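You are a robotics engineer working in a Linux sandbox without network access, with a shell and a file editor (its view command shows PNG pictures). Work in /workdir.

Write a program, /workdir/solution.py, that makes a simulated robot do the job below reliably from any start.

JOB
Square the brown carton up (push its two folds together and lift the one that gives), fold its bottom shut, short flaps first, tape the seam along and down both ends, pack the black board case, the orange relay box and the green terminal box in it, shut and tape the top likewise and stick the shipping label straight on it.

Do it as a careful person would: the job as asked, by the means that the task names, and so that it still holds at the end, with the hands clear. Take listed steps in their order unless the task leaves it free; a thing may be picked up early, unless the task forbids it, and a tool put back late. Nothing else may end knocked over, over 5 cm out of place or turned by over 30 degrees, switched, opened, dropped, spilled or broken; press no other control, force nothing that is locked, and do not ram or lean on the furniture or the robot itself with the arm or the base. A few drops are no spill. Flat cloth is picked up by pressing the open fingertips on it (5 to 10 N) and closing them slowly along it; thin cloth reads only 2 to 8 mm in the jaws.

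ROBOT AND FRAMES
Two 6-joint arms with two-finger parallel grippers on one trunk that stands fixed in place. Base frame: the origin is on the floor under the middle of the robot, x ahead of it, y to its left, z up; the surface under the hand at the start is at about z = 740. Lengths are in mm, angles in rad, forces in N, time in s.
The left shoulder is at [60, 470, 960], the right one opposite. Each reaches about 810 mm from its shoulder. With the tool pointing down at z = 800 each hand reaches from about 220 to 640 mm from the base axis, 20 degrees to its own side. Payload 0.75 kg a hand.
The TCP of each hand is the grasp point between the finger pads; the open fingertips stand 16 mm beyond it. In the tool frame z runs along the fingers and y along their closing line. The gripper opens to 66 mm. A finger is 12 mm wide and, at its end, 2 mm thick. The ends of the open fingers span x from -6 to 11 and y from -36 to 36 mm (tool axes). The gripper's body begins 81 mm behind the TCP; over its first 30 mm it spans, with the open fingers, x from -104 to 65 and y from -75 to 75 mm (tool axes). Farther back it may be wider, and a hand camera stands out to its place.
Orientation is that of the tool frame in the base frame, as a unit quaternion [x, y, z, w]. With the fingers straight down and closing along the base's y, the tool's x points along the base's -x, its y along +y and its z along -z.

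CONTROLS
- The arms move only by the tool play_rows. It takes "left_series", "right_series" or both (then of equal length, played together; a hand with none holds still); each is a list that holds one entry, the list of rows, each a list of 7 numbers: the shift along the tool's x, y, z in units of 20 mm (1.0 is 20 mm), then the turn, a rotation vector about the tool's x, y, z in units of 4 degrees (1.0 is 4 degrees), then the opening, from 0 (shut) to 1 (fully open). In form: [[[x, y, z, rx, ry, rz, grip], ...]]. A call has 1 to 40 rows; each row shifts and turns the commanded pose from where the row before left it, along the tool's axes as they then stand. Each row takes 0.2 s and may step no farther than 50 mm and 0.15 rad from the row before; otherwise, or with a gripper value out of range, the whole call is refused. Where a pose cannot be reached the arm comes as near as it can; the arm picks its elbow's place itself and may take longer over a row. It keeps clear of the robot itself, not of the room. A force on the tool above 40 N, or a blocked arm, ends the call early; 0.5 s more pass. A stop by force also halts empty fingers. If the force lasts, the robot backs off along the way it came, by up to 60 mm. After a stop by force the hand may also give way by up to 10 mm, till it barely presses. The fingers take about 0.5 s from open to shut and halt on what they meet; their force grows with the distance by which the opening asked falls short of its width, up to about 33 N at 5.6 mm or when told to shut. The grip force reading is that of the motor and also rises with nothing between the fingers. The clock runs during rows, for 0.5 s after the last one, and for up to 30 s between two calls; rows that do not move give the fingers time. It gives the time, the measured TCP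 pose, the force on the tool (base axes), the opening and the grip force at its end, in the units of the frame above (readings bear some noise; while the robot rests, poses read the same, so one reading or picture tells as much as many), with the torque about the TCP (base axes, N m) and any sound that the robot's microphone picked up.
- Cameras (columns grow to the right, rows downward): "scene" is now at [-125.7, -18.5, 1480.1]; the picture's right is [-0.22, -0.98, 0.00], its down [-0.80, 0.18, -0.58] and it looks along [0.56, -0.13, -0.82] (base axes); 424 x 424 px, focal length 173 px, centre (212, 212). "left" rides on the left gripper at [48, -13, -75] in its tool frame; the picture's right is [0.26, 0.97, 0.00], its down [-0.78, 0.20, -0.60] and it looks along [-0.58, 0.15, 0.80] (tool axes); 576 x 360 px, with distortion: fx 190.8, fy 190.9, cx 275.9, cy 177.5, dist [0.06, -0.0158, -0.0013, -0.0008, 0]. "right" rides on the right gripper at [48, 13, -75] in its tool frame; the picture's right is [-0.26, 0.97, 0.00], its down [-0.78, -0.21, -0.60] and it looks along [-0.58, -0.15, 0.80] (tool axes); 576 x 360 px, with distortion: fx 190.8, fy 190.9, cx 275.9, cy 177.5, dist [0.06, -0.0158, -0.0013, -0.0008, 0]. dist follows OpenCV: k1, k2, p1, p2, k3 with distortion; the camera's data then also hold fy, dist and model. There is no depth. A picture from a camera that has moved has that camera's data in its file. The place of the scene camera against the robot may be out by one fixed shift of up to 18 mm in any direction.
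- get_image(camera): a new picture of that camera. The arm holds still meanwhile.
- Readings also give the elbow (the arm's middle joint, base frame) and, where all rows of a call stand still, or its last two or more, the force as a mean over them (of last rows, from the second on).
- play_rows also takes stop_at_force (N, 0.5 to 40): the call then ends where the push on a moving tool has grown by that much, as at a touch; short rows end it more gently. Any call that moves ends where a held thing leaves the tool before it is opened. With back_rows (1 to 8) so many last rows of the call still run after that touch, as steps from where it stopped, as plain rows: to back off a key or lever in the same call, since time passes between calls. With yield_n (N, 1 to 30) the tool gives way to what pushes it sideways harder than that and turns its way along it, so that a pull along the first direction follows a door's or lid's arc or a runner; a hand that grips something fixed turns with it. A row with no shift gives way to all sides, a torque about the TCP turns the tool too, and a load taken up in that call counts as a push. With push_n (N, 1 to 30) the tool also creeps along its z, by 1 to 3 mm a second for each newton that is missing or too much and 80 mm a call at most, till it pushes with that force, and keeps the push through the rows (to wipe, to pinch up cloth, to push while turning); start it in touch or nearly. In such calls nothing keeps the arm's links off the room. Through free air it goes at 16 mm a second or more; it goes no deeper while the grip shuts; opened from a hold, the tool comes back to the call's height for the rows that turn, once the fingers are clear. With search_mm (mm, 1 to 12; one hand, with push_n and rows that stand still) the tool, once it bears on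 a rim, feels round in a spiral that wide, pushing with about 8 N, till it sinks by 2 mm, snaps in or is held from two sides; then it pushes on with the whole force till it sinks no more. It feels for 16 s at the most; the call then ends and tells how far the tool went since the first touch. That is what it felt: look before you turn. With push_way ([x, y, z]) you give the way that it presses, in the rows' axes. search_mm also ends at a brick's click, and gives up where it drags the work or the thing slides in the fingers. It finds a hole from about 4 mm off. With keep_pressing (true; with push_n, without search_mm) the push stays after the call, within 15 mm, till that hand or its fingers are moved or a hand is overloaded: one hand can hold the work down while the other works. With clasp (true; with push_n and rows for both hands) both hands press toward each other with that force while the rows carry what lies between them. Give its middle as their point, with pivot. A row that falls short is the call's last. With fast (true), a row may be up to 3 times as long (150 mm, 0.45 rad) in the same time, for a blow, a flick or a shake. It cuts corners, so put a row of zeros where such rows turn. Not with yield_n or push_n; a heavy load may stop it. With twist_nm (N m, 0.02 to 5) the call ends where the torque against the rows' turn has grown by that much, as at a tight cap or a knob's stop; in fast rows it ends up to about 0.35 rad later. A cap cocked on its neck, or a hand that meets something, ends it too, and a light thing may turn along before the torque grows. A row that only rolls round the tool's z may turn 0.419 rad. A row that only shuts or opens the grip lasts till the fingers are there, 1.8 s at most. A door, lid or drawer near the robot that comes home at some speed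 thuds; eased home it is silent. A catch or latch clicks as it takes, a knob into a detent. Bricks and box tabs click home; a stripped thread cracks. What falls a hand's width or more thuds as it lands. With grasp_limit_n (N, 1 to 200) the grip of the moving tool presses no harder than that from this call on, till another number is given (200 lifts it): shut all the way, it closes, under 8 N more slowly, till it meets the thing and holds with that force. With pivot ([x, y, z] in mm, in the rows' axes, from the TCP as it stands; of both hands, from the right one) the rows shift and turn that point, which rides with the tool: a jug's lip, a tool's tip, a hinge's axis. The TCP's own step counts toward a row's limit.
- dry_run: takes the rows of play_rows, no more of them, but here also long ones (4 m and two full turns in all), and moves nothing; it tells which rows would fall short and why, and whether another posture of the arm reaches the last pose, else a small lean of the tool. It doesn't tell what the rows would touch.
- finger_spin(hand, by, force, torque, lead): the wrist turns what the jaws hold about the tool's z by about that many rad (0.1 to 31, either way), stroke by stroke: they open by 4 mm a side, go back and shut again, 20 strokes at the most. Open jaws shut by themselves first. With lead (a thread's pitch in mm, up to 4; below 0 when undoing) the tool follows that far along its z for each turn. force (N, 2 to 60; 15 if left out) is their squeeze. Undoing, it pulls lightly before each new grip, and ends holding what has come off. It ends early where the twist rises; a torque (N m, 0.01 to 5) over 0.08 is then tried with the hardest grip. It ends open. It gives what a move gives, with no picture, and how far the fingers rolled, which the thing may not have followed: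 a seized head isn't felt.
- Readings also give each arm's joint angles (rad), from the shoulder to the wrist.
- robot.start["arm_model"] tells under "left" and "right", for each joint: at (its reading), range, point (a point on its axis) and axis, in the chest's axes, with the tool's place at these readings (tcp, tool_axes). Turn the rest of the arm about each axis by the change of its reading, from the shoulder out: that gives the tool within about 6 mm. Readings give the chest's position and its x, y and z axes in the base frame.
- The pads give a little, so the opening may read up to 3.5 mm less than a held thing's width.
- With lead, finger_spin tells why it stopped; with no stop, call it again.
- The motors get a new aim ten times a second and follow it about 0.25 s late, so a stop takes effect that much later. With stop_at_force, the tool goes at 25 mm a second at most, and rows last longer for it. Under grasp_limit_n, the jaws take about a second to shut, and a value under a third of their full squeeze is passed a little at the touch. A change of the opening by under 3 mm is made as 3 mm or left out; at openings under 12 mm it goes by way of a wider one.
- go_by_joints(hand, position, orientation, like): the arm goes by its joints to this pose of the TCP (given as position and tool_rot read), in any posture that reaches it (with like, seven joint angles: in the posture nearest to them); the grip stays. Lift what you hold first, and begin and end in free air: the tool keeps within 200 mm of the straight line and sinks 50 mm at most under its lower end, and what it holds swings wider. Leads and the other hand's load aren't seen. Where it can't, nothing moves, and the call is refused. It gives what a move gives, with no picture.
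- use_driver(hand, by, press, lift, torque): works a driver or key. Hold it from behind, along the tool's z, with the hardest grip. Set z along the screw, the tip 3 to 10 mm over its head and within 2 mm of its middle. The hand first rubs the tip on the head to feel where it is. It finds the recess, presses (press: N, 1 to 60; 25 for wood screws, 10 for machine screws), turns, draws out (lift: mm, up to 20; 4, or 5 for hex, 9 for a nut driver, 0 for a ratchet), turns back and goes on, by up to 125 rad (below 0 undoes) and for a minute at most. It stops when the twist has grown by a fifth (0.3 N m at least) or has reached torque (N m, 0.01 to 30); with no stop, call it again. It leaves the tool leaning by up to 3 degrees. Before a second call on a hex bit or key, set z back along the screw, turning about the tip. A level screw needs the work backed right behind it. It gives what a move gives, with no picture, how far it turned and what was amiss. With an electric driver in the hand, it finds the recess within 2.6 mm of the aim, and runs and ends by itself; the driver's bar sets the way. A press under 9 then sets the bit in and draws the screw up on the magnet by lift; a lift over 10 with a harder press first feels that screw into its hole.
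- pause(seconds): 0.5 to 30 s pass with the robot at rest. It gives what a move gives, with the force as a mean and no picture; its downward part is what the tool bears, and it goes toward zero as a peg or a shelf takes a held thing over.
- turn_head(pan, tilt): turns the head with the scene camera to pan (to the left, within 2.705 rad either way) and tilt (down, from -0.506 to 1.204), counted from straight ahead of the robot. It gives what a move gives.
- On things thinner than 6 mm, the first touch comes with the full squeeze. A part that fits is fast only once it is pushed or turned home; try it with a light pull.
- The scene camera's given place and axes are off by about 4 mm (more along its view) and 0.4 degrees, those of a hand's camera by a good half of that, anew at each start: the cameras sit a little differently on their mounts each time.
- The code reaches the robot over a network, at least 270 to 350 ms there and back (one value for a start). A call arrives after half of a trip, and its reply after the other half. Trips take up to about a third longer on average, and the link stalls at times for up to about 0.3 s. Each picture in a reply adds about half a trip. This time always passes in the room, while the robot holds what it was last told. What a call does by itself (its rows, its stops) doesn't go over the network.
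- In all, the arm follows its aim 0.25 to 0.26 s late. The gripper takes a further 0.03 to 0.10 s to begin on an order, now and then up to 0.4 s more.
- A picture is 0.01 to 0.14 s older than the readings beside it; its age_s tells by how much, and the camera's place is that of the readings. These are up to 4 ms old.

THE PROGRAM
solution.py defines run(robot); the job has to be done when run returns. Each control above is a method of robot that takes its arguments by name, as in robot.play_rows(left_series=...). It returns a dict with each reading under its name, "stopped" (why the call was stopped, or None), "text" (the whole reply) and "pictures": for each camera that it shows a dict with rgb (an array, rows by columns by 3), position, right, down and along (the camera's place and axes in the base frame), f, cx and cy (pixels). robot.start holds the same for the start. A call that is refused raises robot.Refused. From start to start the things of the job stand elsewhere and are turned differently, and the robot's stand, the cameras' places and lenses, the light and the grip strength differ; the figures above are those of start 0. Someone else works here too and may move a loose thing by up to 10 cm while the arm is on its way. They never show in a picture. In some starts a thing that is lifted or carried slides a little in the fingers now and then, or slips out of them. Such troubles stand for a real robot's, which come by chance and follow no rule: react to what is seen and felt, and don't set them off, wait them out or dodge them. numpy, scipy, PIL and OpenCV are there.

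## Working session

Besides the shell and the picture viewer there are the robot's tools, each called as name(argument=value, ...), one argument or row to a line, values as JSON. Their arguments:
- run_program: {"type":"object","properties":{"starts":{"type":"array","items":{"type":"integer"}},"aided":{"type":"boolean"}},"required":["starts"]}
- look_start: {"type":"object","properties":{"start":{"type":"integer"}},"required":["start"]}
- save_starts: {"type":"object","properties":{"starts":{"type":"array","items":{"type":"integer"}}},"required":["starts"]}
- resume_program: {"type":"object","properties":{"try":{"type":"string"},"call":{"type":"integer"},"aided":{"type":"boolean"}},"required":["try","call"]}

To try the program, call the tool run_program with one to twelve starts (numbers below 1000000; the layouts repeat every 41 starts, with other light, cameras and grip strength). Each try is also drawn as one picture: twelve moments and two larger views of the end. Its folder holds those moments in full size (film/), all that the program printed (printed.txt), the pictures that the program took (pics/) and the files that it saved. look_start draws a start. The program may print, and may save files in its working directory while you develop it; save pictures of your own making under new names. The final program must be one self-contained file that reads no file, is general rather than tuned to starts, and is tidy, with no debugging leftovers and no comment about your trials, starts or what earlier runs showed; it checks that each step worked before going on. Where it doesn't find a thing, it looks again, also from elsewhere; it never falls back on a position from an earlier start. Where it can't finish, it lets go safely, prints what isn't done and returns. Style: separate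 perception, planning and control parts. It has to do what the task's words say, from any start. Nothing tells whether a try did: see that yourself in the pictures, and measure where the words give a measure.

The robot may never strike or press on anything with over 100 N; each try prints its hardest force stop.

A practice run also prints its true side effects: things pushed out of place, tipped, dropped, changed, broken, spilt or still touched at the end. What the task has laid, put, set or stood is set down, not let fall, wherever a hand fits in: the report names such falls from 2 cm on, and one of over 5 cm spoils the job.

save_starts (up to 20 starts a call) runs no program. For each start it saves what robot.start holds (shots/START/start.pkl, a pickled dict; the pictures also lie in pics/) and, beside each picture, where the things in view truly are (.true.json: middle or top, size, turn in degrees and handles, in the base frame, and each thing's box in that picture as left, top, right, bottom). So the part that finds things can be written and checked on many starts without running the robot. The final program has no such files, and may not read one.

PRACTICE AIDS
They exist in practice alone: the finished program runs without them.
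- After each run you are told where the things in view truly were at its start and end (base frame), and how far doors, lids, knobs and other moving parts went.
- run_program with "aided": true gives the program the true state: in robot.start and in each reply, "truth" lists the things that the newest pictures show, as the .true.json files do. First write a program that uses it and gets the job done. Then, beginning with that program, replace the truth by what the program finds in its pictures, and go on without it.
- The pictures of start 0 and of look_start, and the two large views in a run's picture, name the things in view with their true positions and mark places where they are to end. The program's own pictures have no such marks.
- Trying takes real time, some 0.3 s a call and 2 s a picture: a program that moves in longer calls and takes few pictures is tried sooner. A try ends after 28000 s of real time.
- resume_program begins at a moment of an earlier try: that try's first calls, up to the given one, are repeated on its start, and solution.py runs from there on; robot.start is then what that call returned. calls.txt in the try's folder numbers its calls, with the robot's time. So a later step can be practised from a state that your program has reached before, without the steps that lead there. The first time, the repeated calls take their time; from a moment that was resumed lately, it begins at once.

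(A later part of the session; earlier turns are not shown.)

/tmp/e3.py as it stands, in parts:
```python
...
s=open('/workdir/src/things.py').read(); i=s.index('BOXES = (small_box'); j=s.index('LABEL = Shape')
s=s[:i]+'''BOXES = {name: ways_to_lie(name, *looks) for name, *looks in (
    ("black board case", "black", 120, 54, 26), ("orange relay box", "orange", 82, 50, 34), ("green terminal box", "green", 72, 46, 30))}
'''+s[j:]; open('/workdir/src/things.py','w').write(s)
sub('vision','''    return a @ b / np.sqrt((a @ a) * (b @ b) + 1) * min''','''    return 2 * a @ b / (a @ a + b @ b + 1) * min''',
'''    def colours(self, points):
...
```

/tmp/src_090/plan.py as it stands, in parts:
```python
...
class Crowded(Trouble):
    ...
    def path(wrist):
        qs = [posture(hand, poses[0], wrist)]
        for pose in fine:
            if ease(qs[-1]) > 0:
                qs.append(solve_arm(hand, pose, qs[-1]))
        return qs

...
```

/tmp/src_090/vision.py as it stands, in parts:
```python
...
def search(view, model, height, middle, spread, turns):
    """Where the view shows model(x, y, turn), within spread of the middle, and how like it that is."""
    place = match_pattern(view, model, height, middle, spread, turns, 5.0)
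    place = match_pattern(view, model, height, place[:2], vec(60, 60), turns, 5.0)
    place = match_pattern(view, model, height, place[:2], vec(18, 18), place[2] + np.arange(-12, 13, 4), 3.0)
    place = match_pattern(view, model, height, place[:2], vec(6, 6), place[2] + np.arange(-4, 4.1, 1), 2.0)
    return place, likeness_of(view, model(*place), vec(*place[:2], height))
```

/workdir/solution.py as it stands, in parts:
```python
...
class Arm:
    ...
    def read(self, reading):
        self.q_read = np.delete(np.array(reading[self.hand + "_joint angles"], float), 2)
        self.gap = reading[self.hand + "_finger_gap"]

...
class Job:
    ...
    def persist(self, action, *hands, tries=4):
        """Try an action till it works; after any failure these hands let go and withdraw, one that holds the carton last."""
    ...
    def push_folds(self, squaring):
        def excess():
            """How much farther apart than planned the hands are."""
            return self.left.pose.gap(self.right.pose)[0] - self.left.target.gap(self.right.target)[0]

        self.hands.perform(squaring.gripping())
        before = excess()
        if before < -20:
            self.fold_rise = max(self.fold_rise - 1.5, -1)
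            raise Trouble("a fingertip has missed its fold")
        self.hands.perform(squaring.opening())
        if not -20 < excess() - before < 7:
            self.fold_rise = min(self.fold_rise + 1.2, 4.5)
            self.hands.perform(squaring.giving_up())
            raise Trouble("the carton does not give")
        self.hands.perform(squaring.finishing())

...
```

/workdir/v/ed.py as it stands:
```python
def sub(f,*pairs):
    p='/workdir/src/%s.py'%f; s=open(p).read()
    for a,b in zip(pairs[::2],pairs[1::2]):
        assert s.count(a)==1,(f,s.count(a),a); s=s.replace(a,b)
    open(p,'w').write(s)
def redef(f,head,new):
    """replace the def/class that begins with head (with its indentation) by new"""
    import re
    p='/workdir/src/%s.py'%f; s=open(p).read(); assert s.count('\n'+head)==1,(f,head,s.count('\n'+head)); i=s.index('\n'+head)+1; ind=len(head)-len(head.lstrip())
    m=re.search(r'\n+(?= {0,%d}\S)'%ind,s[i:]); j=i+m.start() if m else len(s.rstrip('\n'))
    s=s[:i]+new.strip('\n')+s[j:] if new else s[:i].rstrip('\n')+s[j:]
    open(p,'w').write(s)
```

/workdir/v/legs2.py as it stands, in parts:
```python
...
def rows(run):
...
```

```bash
cd /workdir && grep -n "class Squaring" -A 110 src/moves.py | cut -c1-200
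```

```text
50:class Squaring:
51-    """The parts of squaring a lying carton. It only gives if its folds are pushed together at the height of their creases.
52-
53-    rise is how much higher than that the right hand has to go."""
54-
55-    def __init__(self, carton, rise=0.0):
56-        self.first, self.base, self.rise = carton.angle, resting(*carton.place), rise
57-        self.along, self.across = self.base.R[:, :2].T
58-
59-    def fold(self, angle, side):
60-        shift = np.ptp(np.interp((self.first, angle), (15, 75), (0, 40)))
61-        return self.base @ (vec(shift + side * LENGTH / 2, 0, BOARD) + (side > 0) * WIDTH * rot(Y, -angle)[:, 0])
62-
63-    def stop(self, angle, away=0, up=0):
64-        """The shut left hand on the bench at the left fold."""
65-        R = axes(leaning(-self.along, 38), x=-self.across)
66-        return fingertips(self.fold(angle, -1) - (2 + away) * self.along + (up - 2) * Z, R)
67-
68-    def fork(self, angle, away=0, up=0, lean=30, finger=1):
69-        """The open right hand with its right fingertip (1) or its left one (-1) at the right fold."""
70-        R = axes(leaning(self.along, lean), x=-self.across)
71-        tip = self.fold(angle, 1) + away * self.along + (up + self.rise - 1) * Z
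72-        return fingertips(tip, R).shifted(-finger * np.sign(self.along @ R[:, 1]) * OPEN / 2 * R[:, 1])
73-
74-    def feeling(self):
75-        """Both hands come down beside the folds; those of a flat carton are low enough for both to feel the bench."""
76-        first, flat = self.first, self.first < 6
77-        down = (BENCH + 2 - self.fold(first, 1)[2]) * flat
78-        return [dict(left=(self.stop(first, 13, 70), 0), right=(self.fork(first, 22, 70), OPEN)),
79-                dict(left=self.stop(first, 10, 12), right=self.fork(first, 13, down + 12), pace=12, settle=1.5),
80-                dict(left=(self.stop(first, 8), -4 * Z), right=(self.fork(first, 13, down), -6 * Z * flat), pace=4, rest=1)]
81-
82-    def gripping(self):
83-        return [dict(right=(self.fork(self.first, 8), NO_PUSH), pace=4, settle=0.8),
84-                dict(left=(self.stop(self.first), -2 * Z), right=self.fork(self.first), pace=4)] + self.lifting((self.first,))
85-
86-    def lifting(self, *stretches):
87-        def stage(angles):
88-            forces = np.interp(angles, (8, 15, 25, 35, 45, 60), (20, 16, 12, 8, 6, 5))
89-            downs = np.interp(angles, (8, 15, 60, 88), (-2, 0, 0, 4))
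90-            return dict(left=[(self.stop(a), force * self.along + min(down, 0) * Z) for a, force, down in zip(angles, forces, downs)],
91-                        right=[(self.fork(a), force * unit(self.fold(a, -1) - self.fold(a, 1)) - max(down, 0) * Z)
92-                               for a, force, down in zip(angles, forces, downs)], pace=10)
93-
94-        return [stage([angle for angle in angles if angle >= self.first]) for angles in stretches if max(angles) >= self.first]
95-
96-    def opening(self):
97-        return self.lifting((8,), (15,), (22, 30))
98-
99-    def giving_up(self):
100-        return self.lifting((self.first,)) + [
101-            dict(left=(self.stop(self.first, 10), NO_PUSH), right=(self.fork(self.first, 13), NO_PUSH), pace=6)]
102-
103-    def finishing(self):
104-        """Up to square; then the right hand presses on top, the left one leaves, and the carton is bent over and let back."""
105-        def pressing(angle, down, up=0):
106-            return self.fork(angle, -64, BOARD + 1 + up, -8, -1), -down * (Z + np.interp(angle, (88, 100), (0.2, 0)) * self.along)
107-
108-        return self.lifting((35, 45, 60), (75, 88)) + [
109-            dict(right=[(self.fork(88, lean=3), -4.5 * self.along - 12 * Z), pressing(88, 22)], pace=10),
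110-            dict(left=[(self.stop(88, 10, 3), NO_PUSH), self.stop(88, 50, 8)], right=[pressing(91, 22), pressing(100, 20)], pace=8),
111-            dict(left=self.stop(88, 130, 200)),
112-            dict(right=[pressing(*point) for point in ((110, 13), (120, 10), (130, 10), (136, 17))], pace=8, rest=3),
113-            dict(right=[pressing(*point) for point in ((135, 6), (120, 4), (105, 1, 3), (90, 0, 12))], pace=8),
114-            dict(right=self.fork(88, -40, 60, 10, -1))]
115-
116-    def plan(self):
117-        return self.feeling() + self.gripping() + self.opening() + self.finishing()
118-
119-
120-def plan_pinching(carton, along, lean, camera):
121-    """The right hand takes the back flap by its faces, with its camera above (1) or below (-1)."""
122-    flap = carton.flap(BACK, carton.upper[BACK])
123-    z = flap.R @ vec(-np.sin(np.radians(lean)), -np.cos(np.radians(lean)), 0)
124-    tool = Pose(flap @ vec(along, FLAP - 17, 0) - 16 * z, axes(z, x=camera * flap.R[:, 1]))
125-    return [dict(right=(tool.shifted(30 * flap.R[:, 1]).backed(20), 30)), dict(right=tool, pace=8, settle=1.5),
126-            dict(right=0, rest=3, holds=BOARD)]
127-
128-
129-def standing_poses(carton, goal, shares, lift):
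130-    """The carton's poses on its way from lying to standing on its open top flaps."""
131-    poses = [carton.pose.toward(goal.pose, share) for share in shares]
132-    for pose, tilt in zip(poses, np.radians(90 * np.array(shares))):
133-        pose.p[2] = BENCH + lift + BOTTOM_UP * np.sin(tilt) + (WIDTH / 2 + BOARD) * np.cos(tilt)
134-    return poses
135-
136-
137-def plan_standing(carton, goal):
138-    pinching = plan_pinching(carton, 25, 52, 1)
139-    grip = carton.pose.inv() @ pinching[1]["right"]
140-
141-    def stage(shares, lift, pace):
142-        return dict(right=[pose @ grip for pose in standing_poses(carton, goal, shares, lift)], pace=pace)
143-
144-    return pinching + [stage([0], 20, 6), stage(np.linspace(0.1, 0.5, 5), 20, 12), stage(np.linspace(0.6, 1, 5), 20, 12),
145-                       stage([1], 3, 4) | dict(holds=BOARD)]
146-
147-
148-def plan_shifting(carton, tool, goal):
149-    """The right hand, at tool on the back flap, takes the standing carton to the goal."""
150-    end = goal.pose @ carton.pose.inv() @ tool
151-    lift = 15 * Z * (carton.stance == BOTTOM_UP)
152-    return [dict(right=[(tool.shifted(lift), NO_PUSH), end.shifted(lift), end], pace=8, turn=2, holds=BOARD)]
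153-
154-
155-def on_flap(carton, side, fold, out, along, R, share=0.8, outside=1):
156-    """Fingertips on an upper flap, `out` from its crease, and the push that bends the crease that far."""
157-    flap = carton.flap(side, fold)
158-    pressing = outside * flap.R[:, 2]
159-    moment = share * (350 if side in (LEFT, RIGHT) else 520) * np.clip(outside * fold / 12, 0, 1)
160-    return fingertips(flap @ vec(along, out, -outside * BOARD / 2), R, pressing), moment / out * pressing
```

```bash
cd /workdir && cat lg | head -30; ls; ls tries 2>/dev/null | tail -40; ls tries | wc -l
```

```text
#!/usr/bin/env python3
"""lg RUN [FROM [TO]] : whole log between calls; lg RUN s|e : summary / events only. RUN: last, 58, 58_17, _17 ; 58* = all starts"""
import sys,os,glob,re,time
ds=glob.glob('/workdir/runs/*'); num=lambda d:int(os.path.basename(d).split('_')[0]); run=sys.argv[1]; a=sys.argv[2:]
if run.startswith('_'): ds=[max((d for d in ds if d.endswith('_start'+run[1:])),key=num)]
elif '_' in run: x,y=run.split('_'); ds=[d for d in ds if num(d)==int(x) and d.endswith('_start'+y)]
elif '-' in run: x,y=run.split('-'); ds=sorted(d for d in ds if int(x)<=num(d)<=int(y))
else: n=max(map(num,ds)) if run=='last' else int(run); ds=sorted(d for d in ds if num(d)==n)
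mode=a.pop(0) if a and a[0] in 'se' else ''; lo=int(a[0]) if a else 0; hi=int(a[1]) if len(a)>1 else 10**9
print(time.strftime('%T'))
for d in ds:
    print('==',os.path.basename(d)); n=0; step=''
    for l in open(d+'/log.txt'):
        m=re.match(r'!?[#*](\d+)',l) or re.search(r'^@.*#(\d+)',l)
        if m: n=int(m.group(1))
        if not lo<=n<=hi or mode and l[0]=='#' or mode=='e' and l[0]=='*' and ' NO' not in l and 'layout' not in l: continue
        l=re.sub(' +',' ',l.rstrip())[:200]
        if mode=='e' and l[0]=='@' and l[:4]!='@end': step=l; continue
        if step and l[:4]!='@end': print(step)
        step=''; print(l)
__pycache__
cal
exp
lc
lg
lgg
mk
pics
runs
shots
solution.py
src
src_old
start0
tr
v
0ls: cannot access 'tries': No such file or directory
```

```bash
cd /workdir && ls runs | cut -d_ -f1 | uniq -c | tail -25 | tr '\n' ';'; echo; ls runs/090_start158; sed -n 1,6p runs/090_start158/calls.txt | cut -c1-300; grep -n "^@\|^#11[0-9]" runs/091_start158/log.txt | head -30
```

```text
      1 067;     12 068;      4 069;      1 070;      1 071;      1 072;      1 073;      1 074;      1 075;     12 076;      2 077;      1 078;     12 079;      1 080;      1 081;      1 082;      1 083;      1 084;      1 085;      1 086;      1 087;     12 088;      1 089;     12 090;     12 091;
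calls.txt
film
film.png
pics
printed.txt
solution.py
1 5.2 s play_rows
2 6.3 s go_by_joints
3 9.7 s play_rows
4 10.9 s go_by_joints
5 11.3 s get_image
6 13.0 s get_image
1:@0 find the carton and learn the arms (#0, 0 s, cpu 0)
46:@1 find the other things (#42, 124 s, cpu 8)
62:@2 square the carton up (#49, 124 s, cpu 16)
141:#110 L(337 -75 752) e(-2 -0 -2)1 F(-8 13 11) R(469 -436 770) e(-1 -2 -1)1 F(-1 -3 12) 
142:#111 R(469 -430 773) e(-0 -1 -2)0 
143:#112 R(467 -429 775) e(-2 0 -0)0 
144:#113 R(468 -428 775) e(-1 1 0)0 
145:#114 R(470 -430 774) e(1 -1 -1)0 
146:#115 L(341 -82 753) e(-2 1 -1)0 F(-7 11 7) R(469 -424 775) e(3 -2 -0)1 
147:#116 L(340 -83 752) e(-2 -0 -2)1 F(-9 18 2) R(468 -416 774) e(1 6 -0)1 F(12 -15 -5) |carton (388 -194 742) y-69 t0 
148:#117 L(339 -84 753) e(-3 -2 -1)1 F(-9 18 2) R(465 -416 793) e(-1 5 -1)1 F(9 -15 -5) |carton (387 -194 747) y-70 t3 
149:#118 L(339 -85 753) e(-3 -2 -1)1 F(-6 13 1) R(466 -414 811) e(1 3 -1)1 F(14 -12 -5) |carton (387 -194 753) y-69 t6 
150:#119 L(343 -96 759) e(-2 -4 5)1 F(-7 12 3) R(461 -398 846) e(-2 14 -2)2 F(4 -2 -6) |carton (390 -203 774) y-69 t15 
162:@2 square the carton up (#130, 322 s, cpu 27)
205:@2 square the carton up (#165, 393 s, cpu 32)
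245:@2 square the carton up (#195, 460 s, cpu 36)
290:@3 stand it bottom up (#231, 541 s, cpu 41)
292:@end (#231, 541 s, cpu 41)
```

```bash
cd /workdir && cat > v/exc.py <<'EOF'
import glob,re,sys,numpy as np,os
pat=re.compile(r'#(\d+) L\(([^)]*)\) e\(([^)]*)\)\d+.*?R\(([^)]*)\) e\(([^)]*)\)\d+(.*)')
f=lambda s:np.array([float(x) for x in s.split()])
for d in sorted(glob.glob('runs/*')):
    n=int(os.path.basename(d)[:3])
    if n<int(sys.argv[1]) or not os.path.exists(d+'/log.txt'): continue
    sec=False; rows=[]
    for l in open(d+'/log.txt'):
        if l[0]=='@': sec=l.startswith('@2')
        m=pat.search(re.sub(' +',' ',l))
        if sec and m:
            L,eL,R,eR=[f(m.group(i)) for i in (2,3,4,5)]
            rows.append((int(m.group(1)),R[2],np.linalg.norm(L-R)-np.linalg.norm(L-eL-R+eR),m.group(6),L[2]))
    for i in range(len(rows)-3):
        a=rows[i:i+4]
        if [r[0]-a[0][0] for r in a]==[0,1,2,3] and a[0][1]<786 and 12<a[1][1]-a[0][1]<26 and 12<a[2][1]-a[1][1]<26 and a[3][1]>830 and a[0][4]<770:
            lw=re.search(r'Lw=(\d+)',a[3][3]); t=re.search(r' t(\d+)',a[3][3])
            print(os.path.basename(d),a[0][0],'z%d'%a[0][1],'before %.0f'%a[0][2],'diffs',' '.join('%.0f'%(r[2]-a[0][2]) for r in a[1:]),'Lw',lw and lw.group(1),'tilt',t and t.group(1))
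EOF
python3 v/exc.py 58
```

```text
058_start17 118 z779 before -2 diffs 0 2 2 Lw 25 tilt 0
059_start0 111 z779 before -3 diffs 1 -0 1 Lw 25 tilt 0
059_start1 129 z778 before -4 diffs 1 1 1 Lw 26 tilt 0
059_start13 109 z781 before -2 diffs 1 1 3 Lw 25 tilt 0
059_start14 341 z779 before -2 diffs 0 3 9 Lw None tilt 9
059_start19 123 z782 before -3 diffs 1 1 1 Lw 25 tilt 0
059_start2 105 z780 before -2 diffs -1 -0 -0 Lw 26 tilt 0
059_start25 140 z779 before -2 diffs 0 0 1 Lw 24 tilt 0
059_start27 175 z777 before -4 diffs 1 -1 1 Lw 25 tilt 0
059_start3 173 z780 before -46 diffs -2 1 10 Lw None tilt 0
059_start30 116 z781 before -0 diffs 0 -1 -1 Lw 26 tilt 0
059_start5 117 z780 before -2 diffs -0 1 2 Lw 25 tilt None
059_start8 157 z778 before -3 diffs 1 1 1 Lw 25 tilt 0
061_start1 139 z785 before -1 diffs 3 7 -8 Lw None tilt 28
061_start1 175 z784 before -0 diffs 2 8 -10 Lw None tilt 27
061_start2 158 z782 before 0 diffs 3 8 -14 Lw None tilt 28
061_start2 236 z781 before 2 diffs 2 6 -11 Lw None tilt 28
062_start1 150 z779 before -3 diffs -0 0 1 Lw 29 tilt 0
062_start13 129 z779 before -1 diffs 1 -1 0 Lw 30 tilt 0
062_start2 125 z778 before -2 diffs -1 1 1 Lw 31 tilt 0
065_start1 153 z778 before -4 diffs 1 0 2 Lw 30 tilt None
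065_start13 128 z777 before -0 diffs -0 0 1 Lw 30 tilt 0
065_start14 231 z779 before -2 diffs 1 1 2 Lw 30 tilt None
065_start19 138 z780 before -3 diffs 0 0 2 Lw 29 tilt 0
065_start2 123 z777 before -2 diffs -0 0 1 Lw 30 tilt 0
065_start25 167 z777 before -4 diffs -0 0 1 Lw 30 tilt 1
065_start27 158 z779 before -3 diffs -1 0 -0 Lw 30 tilt 0
065_start3 103 z776 before -2 diffs -0 0 -0 Lw 30 tilt 0
065_start5 135 z776 before -1 diffs -0 -1 1 Lw 29 tilt 0
065_start8 209 z776 before -1 diffs -0 4 11 Lw None tilt 11
065_start8 237 z778 before -2 diffs -0 1 0 Lw 30 tilt 0
066_start0 123 z778 before -2 diffs 0 1 0 Lw 29 tilt 0
066_start10 98 z777 before -4 diffs 1 4 11 Lw None tilt 11
066_start10 125 z778 before -3 diffs -0 -1 -1 Lw 29 tilt 0
066_start11 112 z778 before -3 diffs -0 0 -0 Lw 30 tilt 0
066_start12 197 z777 before -3 diffs 1 -0 1 Lw 30 tilt 0
066_start15 122 z779 before -3 diffs 0 -1 -1 Lw 30 tilt None
066_start16 120 z778 before -0 diffs -1 -1 -2 Lw 31 tilt 0
066_start4 141 z779 before -2 diffs -1 -0 1 Lw 30 tilt 0
066_start6 121 z777 before -3 diffs 1 2 3 Lw 30 tilt 0
066_start7 98 z776 before -1 diffs 0 3 12 Lw None tilt None
066_start7 129 z778 before -1 diffs 0 1 1 Lw 29 tilt None
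066_start9 148 z776 before -4 diffs 1 2 13 Lw None tilt None
066_start9 180 z779 before -4 diffs 1 -0 0 Lw 30 tilt None
068_start0 122 z777 before -3 diffs 0 2 1 Lw 30 tilt 0
068_start1 140 z779 before -4 diffs 0 1 2 Lw 30 tilt 0
068_start12 138 z779 before -3 diffs -0 1 -0 Lw 30 tilt 0
068_start13 128 z778 before -1 diffs -1 -0 2 Lw 30 tilt 0
068_start17 120 z776 before -1 diffs -1 1 13 Lw None tilt 11
068_start17 145 z776 before -2 diffs 1 0 1 Lw 30 tilt 0
068_start2 122 z777 before -2 diffs 1 0 1 Lw 30 tilt 0
068_start3 107 z777 before -3 diffs 1 0 1 Lw 30 tilt 0
068_start5 132 z774 before -4 diffs 1 2 -17 Lw None tilt 16
068_start5 168 z776 before -1 diffs -1 2 11 Lw None tilt 11
068_start5 199 z774 before -1 diffs 0 1 -24 Lw None tilt 17
068_start5 249 z775 before -2 diffs 1 3 12 Lw None tilt None
068_start6 116 z777 before -1 diffs 1 1 1 Lw 30 tilt 0
068_start8 160 z777 before -3 diffs 2 3 13 Lw None tilt 11
068_start8 245 z778 before -3 diffs 2 3 13 Lw None tilt 11
068_start8 270 z777 before -3 diffs 1 4 13 Lw None tilt 11
068_start9 132 z777 before -4 diffs 1 4 11 Lw None tilt 11
068_start9 159 z776 before -4 diffs 1 2 12 Lw None tilt 11
068_start9 185 z778 before -4 diffs 1 1 -0 Lw 30 tilt 0
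076_start0 116 z780 before -2 diffs -1 -0 -1 Lw 30 tilt 0
076_start10 99 z780 before -5 diffs 0 2 10 Lw 10 tilt 8
076_start10 125 z783 before -3 diffs -2 -1 -1 Lw 31 tilt 0
076_start11 126 z780 before -3 diffs 1 0 0 Lw 30 tilt 0
076_start15 119 z781 before -4 diffs 0 1 0 Lw 30 tilt None
076_start16 122 z779 before -2 diffs -0 -0 6 Lw 21 tilt 3
076_start16 149 z782 before -2 diffs -0 0 5 Lw 20 tilt 3
076_start16 180 z781 before -3 diffs 0 0 0 Lw 30 tilt 0
076_start18 135 z780 before -2 diffs -1 -1 0 Lw 30 tilt 0
076_start25 167 z779 before -3 diffs 0 1 1 Lw 29 tilt 0
076_start4 142 z780 before -2 diffs 0 -0 -0 Lw 31 tilt None
076_start5 132 z777 before -4 diffs 0 1 2 Lw 30 tilt 0
076_start6 135 z779 before -3 diffs 1 1 1 Lw 30 tilt None
076_start7 91 z778 before -1 diffs -1 -1 -1 Lw 30 tilt None
076_start8 155 z782 before -3 diffs 0 -0 1 Lw 30 tilt 0
077_start11 132 z780 before -3 diffs 0 -0 0 Lw 30 tilt 0
077_start5 142 z777 before -3 diffs 1 1 2 Lw 30 tilt 0
079_start13 129 z781 before -2 diffs 1 1 1 Lw 31 tilt 0
079_start14 173 z780 before -0 diffs -1 1 11 Lw None tilt None
079_start14 228 z779 before -1 diffs -1 0 1 Lw 30 tilt 0
079_start15 148 z778 before -3 diffs -0 -0 -1 Lw 30 tilt None
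079_start19 126 z782 before -3 diffs -0 -1 -1 Lw 30 tilt None
079_start20 166 z777 before -4 diffs -1 -1 -0 Lw 30 tilt 1
079_start25 165 z779 before -3 diffs 1 -0 2 Lw 30 tilt 0
079_start26 120 z781 before -3 diffs 0 -0 -0 Lw 30 tilt 0
079_start27 357 z781 before -4 diffs 1 -0 0 Lw 30 tilt 0
079_start3 103 z779 before -2 diffs -1 -0 0 Lw 29 tilt 0
079_start31 122 z778 before -3 diffs -0 1 2 Lw 29 tilt 0
079_start36 125 z779 before -4 diffs -0 -0 0 Lw 31 tilt 0
079_start38 147 z778 before -1 diffs 0 1 -1 Lw 30 tilt 0
088_start19 136 z783 before -3 diffs -1 -0 1 Lw 29 tilt 0
088_start21 119 z779 before -2 diffs 1 -1 -1 Lw 31 tilt 0
088_start22 109 z778 before -3 diffs -0 0 2 Lw 31 tilt None
088_start23 145 z777 before -1 diffs -0 1 -1 Lw 31 tilt 1
088_start24 103 z780 before -4 diffs 1 2 1 Lw 30 tilt 0
088_start27 160 z781 before -3 diffs -1 -0 -2 Lw 30 tilt 0
088_start28 143 z778 before -2 diffs 0 0 -0 Lw 30 tilt 0
088_start29 129 z779 before -2 diffs 0 0 -0 Lw 30 tilt 0
088_start3 110 z778 before -3 diffs 0 0 2 Lw 29 tilt 0
088_start30 121 z779 before -1 diffs 0 0 -2 Lw 30 tilt 0
088_start32 100 z777 before -4 diffs 0 1 2 Lw 30 tilt 0
088_start36 126 z777 before -4 diffs 1 -0 1 Lw 30 tilt 0
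091_start158 116 z774 before -4 diffs -1 1 -14 Lw None tilt 15
091_start158 151 z776 before -6 diffs 0 3 -16 Lw None tilt 15
091_start158 186 z777 before -5 diffs 0 3 12 Lw None tilt 12
091_start158 218 z778 before -7 diffs 1 1 -0 Lw 31 tilt 1
091_start199 108 z780 before -5 diffs -0 -0 0 Lw 30 tilt 0
091_start240 110 z778 before -4 diffs -1 2 12 Lw None tilt 11
091_start240 139 z779 before -6 diffs -0 0 0 Lw 30 tilt 0
091_start35 106 z781 before -6 diffs 0 0 1 Lw 31 tilt 0
091_start42 146 z779 before -3 diffs -1 -1 -0 Lw 30 tilt 0
091_start43 117 z779 before -3 diffs 3 2 1 Lw 30 tilt 0
091_start45 150 z780 before -2 diffs 0 -1 -0 Lw 30 tilt None
091_start47 120 z779 before -1 diffs 0 1 1 Lw 29 tilt 0
091_start48 96 z779 before -2 diffs 1 -1 -1 Lw 30 tilt 0
091_start49 151 z779 before -3 diffs -0 0 1 Lw 30 tilt 0
091_start51 102 z781 before -4 diffs -2 -0 -1 Lw 30 tilt None
091_start53 129 z780 before -4 diffs 1 2 -1 Lw 31 tilt 0
```

```bash
cd /workdir && sed -n 1,130p src/job.py | cut -c1-190
```

```text
# ---------------------------------------------------------------- control: the job
class Job:
    """The steps of the job. Each looks first, so that it can be tried again from whatever state a failure has left."""

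    def __init__(self, robot):
        self.rig, self.world = Rig(robot), World()
        self.eyes, self.hands = Eyes(self.rig, self.world), Hands(self.rig, self.world)
        self.left, self.right = self.rig.arms.values()
        self.layout = None
        self.gun_home = self.gun_rest = None       # where the gun belongs, and where it rests while the job lasts
        self.gun_roll = 0
        self.fold_rise = 2.0                       # how far above the right fold's crease to aim; lower, the carton tilts as a whole
        self.rise = 0.0                            # how much higher than thought the roller has felt the carton's top to be
        self.swerve = 0.0                          # how far to the back the roller has to be steered to stay on the seam
        self.taken_from = None                     # where the box in a hand came from
        self.label_turn = None                     # the left hand's turn on the label while it holds that
        self.undone = []

    def steps(self):
        return ([("find the carton and learn the arms", self.calibrate), ("find the other things", self.survey),
                 ("square the carton up", self.square_up), ("stand it bottom up", self.stand_up),
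                 ("fold its bottom shut", self.shut), ("tape its bottom", self.tape), ("turn it over", self.turn_over),
                 ("open it wide", self.open_wide)] + [(f"pack the {name}", functools.partial(self.pack, name)) for name in BOXES]
                + [("fold its top shut", self.shut), ("tape its top", self.tape), ("put the tape gun back", self.put_gun_back),
                   ("stick the label on", self.stick_label), ("clear the hands", lambda: self.hands.park(*HANDS))])

    def run(self):
        steps = self.steps()
        for index, (_, step) in enumerate(steps):
            try:
                self.persist(step, "right", "left")
            except Exception:
                self.undone += [what for what, _ in steps[index:]]
                break
        print("Not done: " + "; ".join(self.undone) if self.undone else "The carton is packed, taped and labelled.")

    def persist(self, action, *hands, tries=4):
        """Try an action till it works; after any failure these hands let go and withdraw, one that holds the carton last."""
        for left in reversed(range(tries)):
            try:
                return action()
            except Exception as trouble:
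                print("Trouble:", trouble)
                hands = sorted(hands, key=lambda hand: self.rig.arms[hand].holds(BOARD))
                for way_out, hand in itertools.chain(*(((self.unload, hand), (self.hands.back_off, hand)) for hand in hands),
                                                     ((self.hands.park, hand) for hand in hands)):
                    with contextlib.suppress(Trouble):
                        way_out(hand)
                if not left:
                    raise

    def unload(self, hand):
        """Set down what a hand still holds."""
        shape, grip = self.world.loads.get(hand, (None, None))
        if shape is GUN and self.right.gap > 12:
            for rise in (90, 40, 0):
                with contextlib.suppress(Trouble):
                    self.rig.move(right=(self.right.target.shifted(rise * Z), GUN_WEIGHT), pace=8)
                    return self.lay_gun_down()
        elif isinstance(shape, Box) and self.rig.arms[hand].holds(shape.size[1]):
            self.rig.move(**{hand: self.rig.arms[hand].target.shifted(50 * Z)}, pace=10)
            self.set_box_down(hand, shape, self.taken_from)

    # ---- looking for things
    def find(self, name, spot, hands):
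        """Look till spot(view) has found it: with the scene camera, again with these hands out of the way, then with theirs."""
        if spot(self.rig.look("scene")):
            return
        self.hands.park(*hands)
        if spot(self.rig.look("scene")):
            return
        for hand in hands:
            for aside in (0, 250, 450):
                middle = vec(450, -100 - SENSE[hand] * aside, BENCH)
                if (self.hands.point_camera(hand, middle + lattice((-130, 130, 2), (-130, 130, 2), (0, 0, 1)), middle + vec(-60, 0, 330))
                        and spot(self.rig.look(hand))):
                    return self.hands.park(hand)
            self.hands.park(hand)
        raise Trouble(f"the {name} is not to be seen")

    def idle(self):
        """The hands that neither hold nor press anything."""
        return [hand for hand, arm in self.rig.arms.items()
                if not (hand in self.world.loads or arm.push.any() or arm.gap > arm.opening + 1)]

    def find_thing(self, shape):
        self.find(shape.name, lambda view: self.eyes.thing(view, shape), self.idle())
        return self.world.places[shape]

    def find_box(self, name):
        """Find a box, and give the shape in which it lies. A lost one may lie any way up, which only a close look tells."""
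        if box := self.world.box(name):
            with contextlib.suppress(Trouble):
                self.find_thing(box)
                return box
            del self.world.places[box]
        self.find(name, lambda view: self.eyes.thing(view, *BOXES[name]), self.idle())
        box = self.world.box(name)
        pose = self.world.places[box]
        for hand in sorted(self.idle(), key=lambda hand: SENSE[hand] * (pose.p[1] + 60)):
            if self.hands.point_camera(hand, pose @ points_on(box.hull), pose @ (210 * Z)):
                seen = self.eyes.thing(self.rig.look(hand), *BOXES[name])
                self.hands.park(hand)
                if seen:
                    break
        return self.world.box(name)

    def find_carton(self, *guesses, give=5.0):
        guesses = guesses or [self.world.carton]
        self.world.carton = guesses[0]
        self.find("carton", lambda view: self.eyes.carton(view, guesses, give), self.idle())
        return self.world.carton

    def find_lying(self, likeliest):
        return self.find_carton(likeliest, *(likeliest.but(angle=angle) for angle in (30, 2, 60, 80, 15, 45, 100)), give=8)

    def find_flaps(self):
        """Find the standing carton, whose upper flaps have sprung back as far as they have been folded."""
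        carton = sprung(self.world.carton)
        front, right, _, left = carton.upper
        return self.find_carton(carton, *(carton.but(upper=(front, right, back, left)) for back in (5, 48) if front > 40))

    def aim(self, planner, look):
        """Go to where a plan begins and look again, till what it is for is seen where the plan has it. Gives the plan."""
        plan = planner()
        for _ in range(4):
            self.hands.approach(plan)
            look()
            plan = planner()
            if all(self.rig.arms[hand].target.near(course(plan, hand)[0][0], 20, 12) for hand in HANDS if hand in plan[0]):
```

```bash
cd /workdir && ./lg 76_16 118 185 2>/dev/null | grep -v "auto pic" | grep -E "^!|^@|#12[2-9]|#13[0-2]|#15[0-9]" | cut -c1-180
```

```text
#122 L(359 -35 753) e(-3 -1 -1)1 F(-8 18 2) R(483 -372 779) e(-0 2 1)1 F(7 -17 -4)
#123 L(358 -36 752) e(-5 -2 -1)1 F(-7 18 4) R(482 -371 795) e(-1 2 1)1 F(9 -15 -4) Lw=9
#124 L(357 -36 752) e(-5 -2 -2)1 F(-6 13 2) R(481 -368 813) e(-1 2 1)1 F(11 -12 -4) Lw=16
!#125 L(362 -41 754) e(-4 2 0)1 F(-0 2 1) R(481 -367 846) e(1 -2 -2)0 F(-5 -2 2) |carton (400 -153 748) y-70 t3 Lw=21 stopped in row 6 (left hand): the force on the tool passed its
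! at play:1845 < move:1868 < perform:2043 < push_folds:2354 < square_up:2338
! Trouble: a move ended early: stopped in row 6 (left hand): the force on the tool passed its limit at 40 N (the readings are from after the stop); the commanded pose is now the me
#129 R(492 -388 906) e(2 6 8)1 |carton (401 -154 742) y-70 t0 Lw=3
#130 L(350 -13 814) e(0 -6 12)2
#131 R(320 -494 1269) e(-4 2 1)1
#132 J R(313 -496 1264) e(-11 0 -4)2
@2 square the carton up (#134, 325 s, cpu 30)
#150 L(359 -43 752) e(-4 -1 -2)1 F(-6 16 2) R(486 -376 796) e(-0 3 2)1 F(14 -16 -3) Lw=9
#151 L(359 -43 751) e(-4 -1 -2)1 F(-8 15 3) R(486 -373 813) e(0 3 2)1 F(12 -12 -3) Lw=16
!#152 L(362 -50 754) e(-4 1 1)1 F(3 -4 0) R(485 -374 844) e(1 -2 -4)0 F(-4 -2 2) |carton (401 -161 748) y-69 t3 Lw=20 stopped in row 5 (left hand): the force on the tool passed its
! at play:1845 < move:1868 < perform:2043 < push_folds:2354 < square_up:2338
! Trouble: a move ended early: stopped in row 5 (left hand): the force on the tool passed its limit at 40 N (the readings are from after the stop); the commanded pose is now the me
#156 R(497 -395 901) e(2 6 5)1 |carton (403 -163 742) y-69 t0 Lw=3
#157 L(351 -18 813) e(1 -4 12)1
#158 R(320 -496 1267) e(-4 1 -1)1
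#159 J R(313 -496 1260) e(-11 0 -8)3
@2 square the carton up (#161, 377 s, cpu 33)
```

```bash
cd /workdir && python3 - <<'EOF'
import sys; sys.path.insert(0,'v')
from ed import *
sub('job',"if not -20 < excess() - before < 7:","if abs(excess() - before) > 6.5:           # the fingertip has slid off the crease, or under it",
    'self.persist(step, "right", "left")','self.persist(step, "right", "left", tries=6)')
EOF
diff -r src /tmp/src_090; ./mk stop=3; wc -l solution.py
```

```text
diff -r src/job.py /tmp/src_090/job.py
31c31
<                 self.persist(step, "right", "left", tries=6)
---
>                 self.persist(step, "right", "left")
294c294
<         if abs(excess() - before) > 6.5:           # the fingertip has slid off the crease, or under it
---
>         if not -20 < excess() - before < 7:
14:06:09 2880 lines
2879 solution.py
```

run_program(
  starts=[158],
  aided=true,
)

```text
start 158: the program ran to its end; ended at 458 s after 188 calls; force stops 0; side effects: none; picture: runs/092_start158/film.png
truly, at the start (base frame, mm): brown carton middle [347.0, -174.0, 742.0], turned -94.0 degrees; black board case middle [426.0, 105.0, 753.0], turned 91.0 degrees; brown carton inside top [305.0, -171.0, 818.0], turned -94.0 degrees; orange relay box middle [301.0, 122.0, 757.0], turned 175.0 degrees; green terminal box middle [324.0, -17.0, 755.0], turned 176.0 degrees; shipping label middle [548.0, 15.0, 815.0], turned -107.0 degrees; brown carton left wall middle [349.0, -139.0, 748.0], turned to 2.0 degrees (shut 90.0, open 0.0); brown carton left bottom flap middle [267.0, -133.0, 748.0], turned to 0.0 degrees (shut 90.0, open 0.0); label feeder middle [573.0, 8.0, 777.0], turned -107.0 degrees; brown carton left top flap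 middle [432.0, -145.0, 748.0], turned to 0.0 degrees (shut 90.0, open 0.0); brown carton back top flap middle [423.0, -329.0, 751.0], turned to 0.0 degrees (shut 90.0, open 0.0); brown carton back wall middle [336.0, -323.0, 751.0], turned to 178.0 degrees (shut 90.0, open 0.0); brown carton front bottom flap middle [261.0, -168.0, 742.0], turned to 0.0 degrees (shut 90.0, open 0.0); brown carton front top flap middle [433.0, -180.0, 742.0], turned to 0.0 degrees (shut 90.0, open 0.0); brown carton back bottom flap middle [250.0, -317.0, 751.0], turned to 0.0 degrees (shut 90.0, open 0.0); blue tape gun middle [452.0, -644.0, 769.0], turned 1.0 degrees
truly, at the end (base frame, mm): brown carton middle [408.0, -232.0, 742.0], turned -69.0 degrees; black board case middle [426.0, 105.0, 753.0], turned 91.0 degrees; orange relay box middle [301.0, 122.0, 757.0], turned 175.0 degrees; green terminal box middle [504.0, 136.0, 755.0], turned -179.0 degrees; shipping label middle [548.0, 15.0, 815.0], turned -107.0 degrees; brown carton back wall middle [412.0, -243.0, 895.0], turned to 94.9 degrees (shut 90.0, open 0.0); brown carton back top flap middle [493.0, -213.0, 895.0], turned to 0.4 degrees (shut 90.0, open 0.0); brown carton right wall middle [450.0, -342.0, 818.0], turned to 85.1 degrees (shut 90.0, open 0.0); brown carton back bottom flap middle [332.0, -274.0, 895.0], turned to 0.4 degrees (shut 90.0, open 0.0); brown carton right top flap middle [527.0, -313.0, 818.0], turned to -0.0 degrees (shut 90.0, open 0.0); brown carton right bottom flap middle [373.0, -371.0, 818.0], turned to -0.0 degrees (shut 90.0, open 0.0); brown carton left wall middle [370.0, -133.0, 819.0], turned to 85.1 degrees (shut 90.0, open 0.0); brown carton front bottom flap middle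 [327.0, -262.0, 742.0], turned to 0.7 degrees (shut 90.0, open 0.0); brown carton left top flap middle [447.0, -104.0, 819.0], turned to 0.2 degrees (shut 90.0, open 0.0); brown carton left bottom flap middle [293.0, -162.0, 819.0], turned to -0.7 degrees (shut 90.0, open 0.0); carton leaflet middle [773.0, -347.0, 873.0], turned -101.0 degrees
truly, parts that move: brown carton left wall turns from 90 (shut) to 0 (open) degrees: 2 at the start, 2 to 135 on the way, 85.1 at the end; brown carton left bottom flap turns from 90 (shut) to 0 (open) degrees: 0 at the start, -2 to 0 on the way, -0.7 at the end; brown carton left top flap turns from 90 (shut) to 0 (open) degrees: 0 at the start, 0 to 0.2 on the way, 0.2 at the end; brown carton back top flap turns from 90 (shut) to 0 (open) degrees: 0 at the start, 0 to 0.5 on the way, 0.4 at the end; brown carton back wall turns from 90 (shut) to 0 (open) degrees: 178 at the start, 45 to 178 on the way, 94.9 at the end; brown carton front bottom flap turns from 90 (shut) to 0 (open) degrees: 0 at the start, 0 to 2.4 on the way, 0.7 at the end; brown carton front top flap turns from 90 (shut) to 0 (open) degrees: 0 at the start, 0 to 0.2 on the way, 0.2 at the end; brown carton back bottom flap turns from 90 (shut) to 0 (open) degrees: 0 at the start, 0 to 0.4 on the way, 0.4 at the end
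```

```bash
cd /workdir && ./tr 92 2>/dev/null | cut -c1-250; ./mk final; wc solution.py; cp solution.py /tmp/solution_093.py; rm -rf /tmp/src_093; cp -r src /tmp/src_093; diff solution.py /tmp/solution_090.py; python3 -c "import ast;ast.parse(open('solution.py').read())"
```

```text
158 FAIL 457 s @2#110,149 the carton does not give [push_folds < square_up]
14:15:50 2707 lines
  2706  17034 138764 solution.py
2181c2181
<                 self.persist(step, "right", "left", tries=6)
---
>                 self.persist(step, "right", "left")
2444c2444
<         if abs(excess() - before) > 6.5:           # the fingertip has slid off the crease, or under it
---
>         if not -20 < excess() - before < 7:
```

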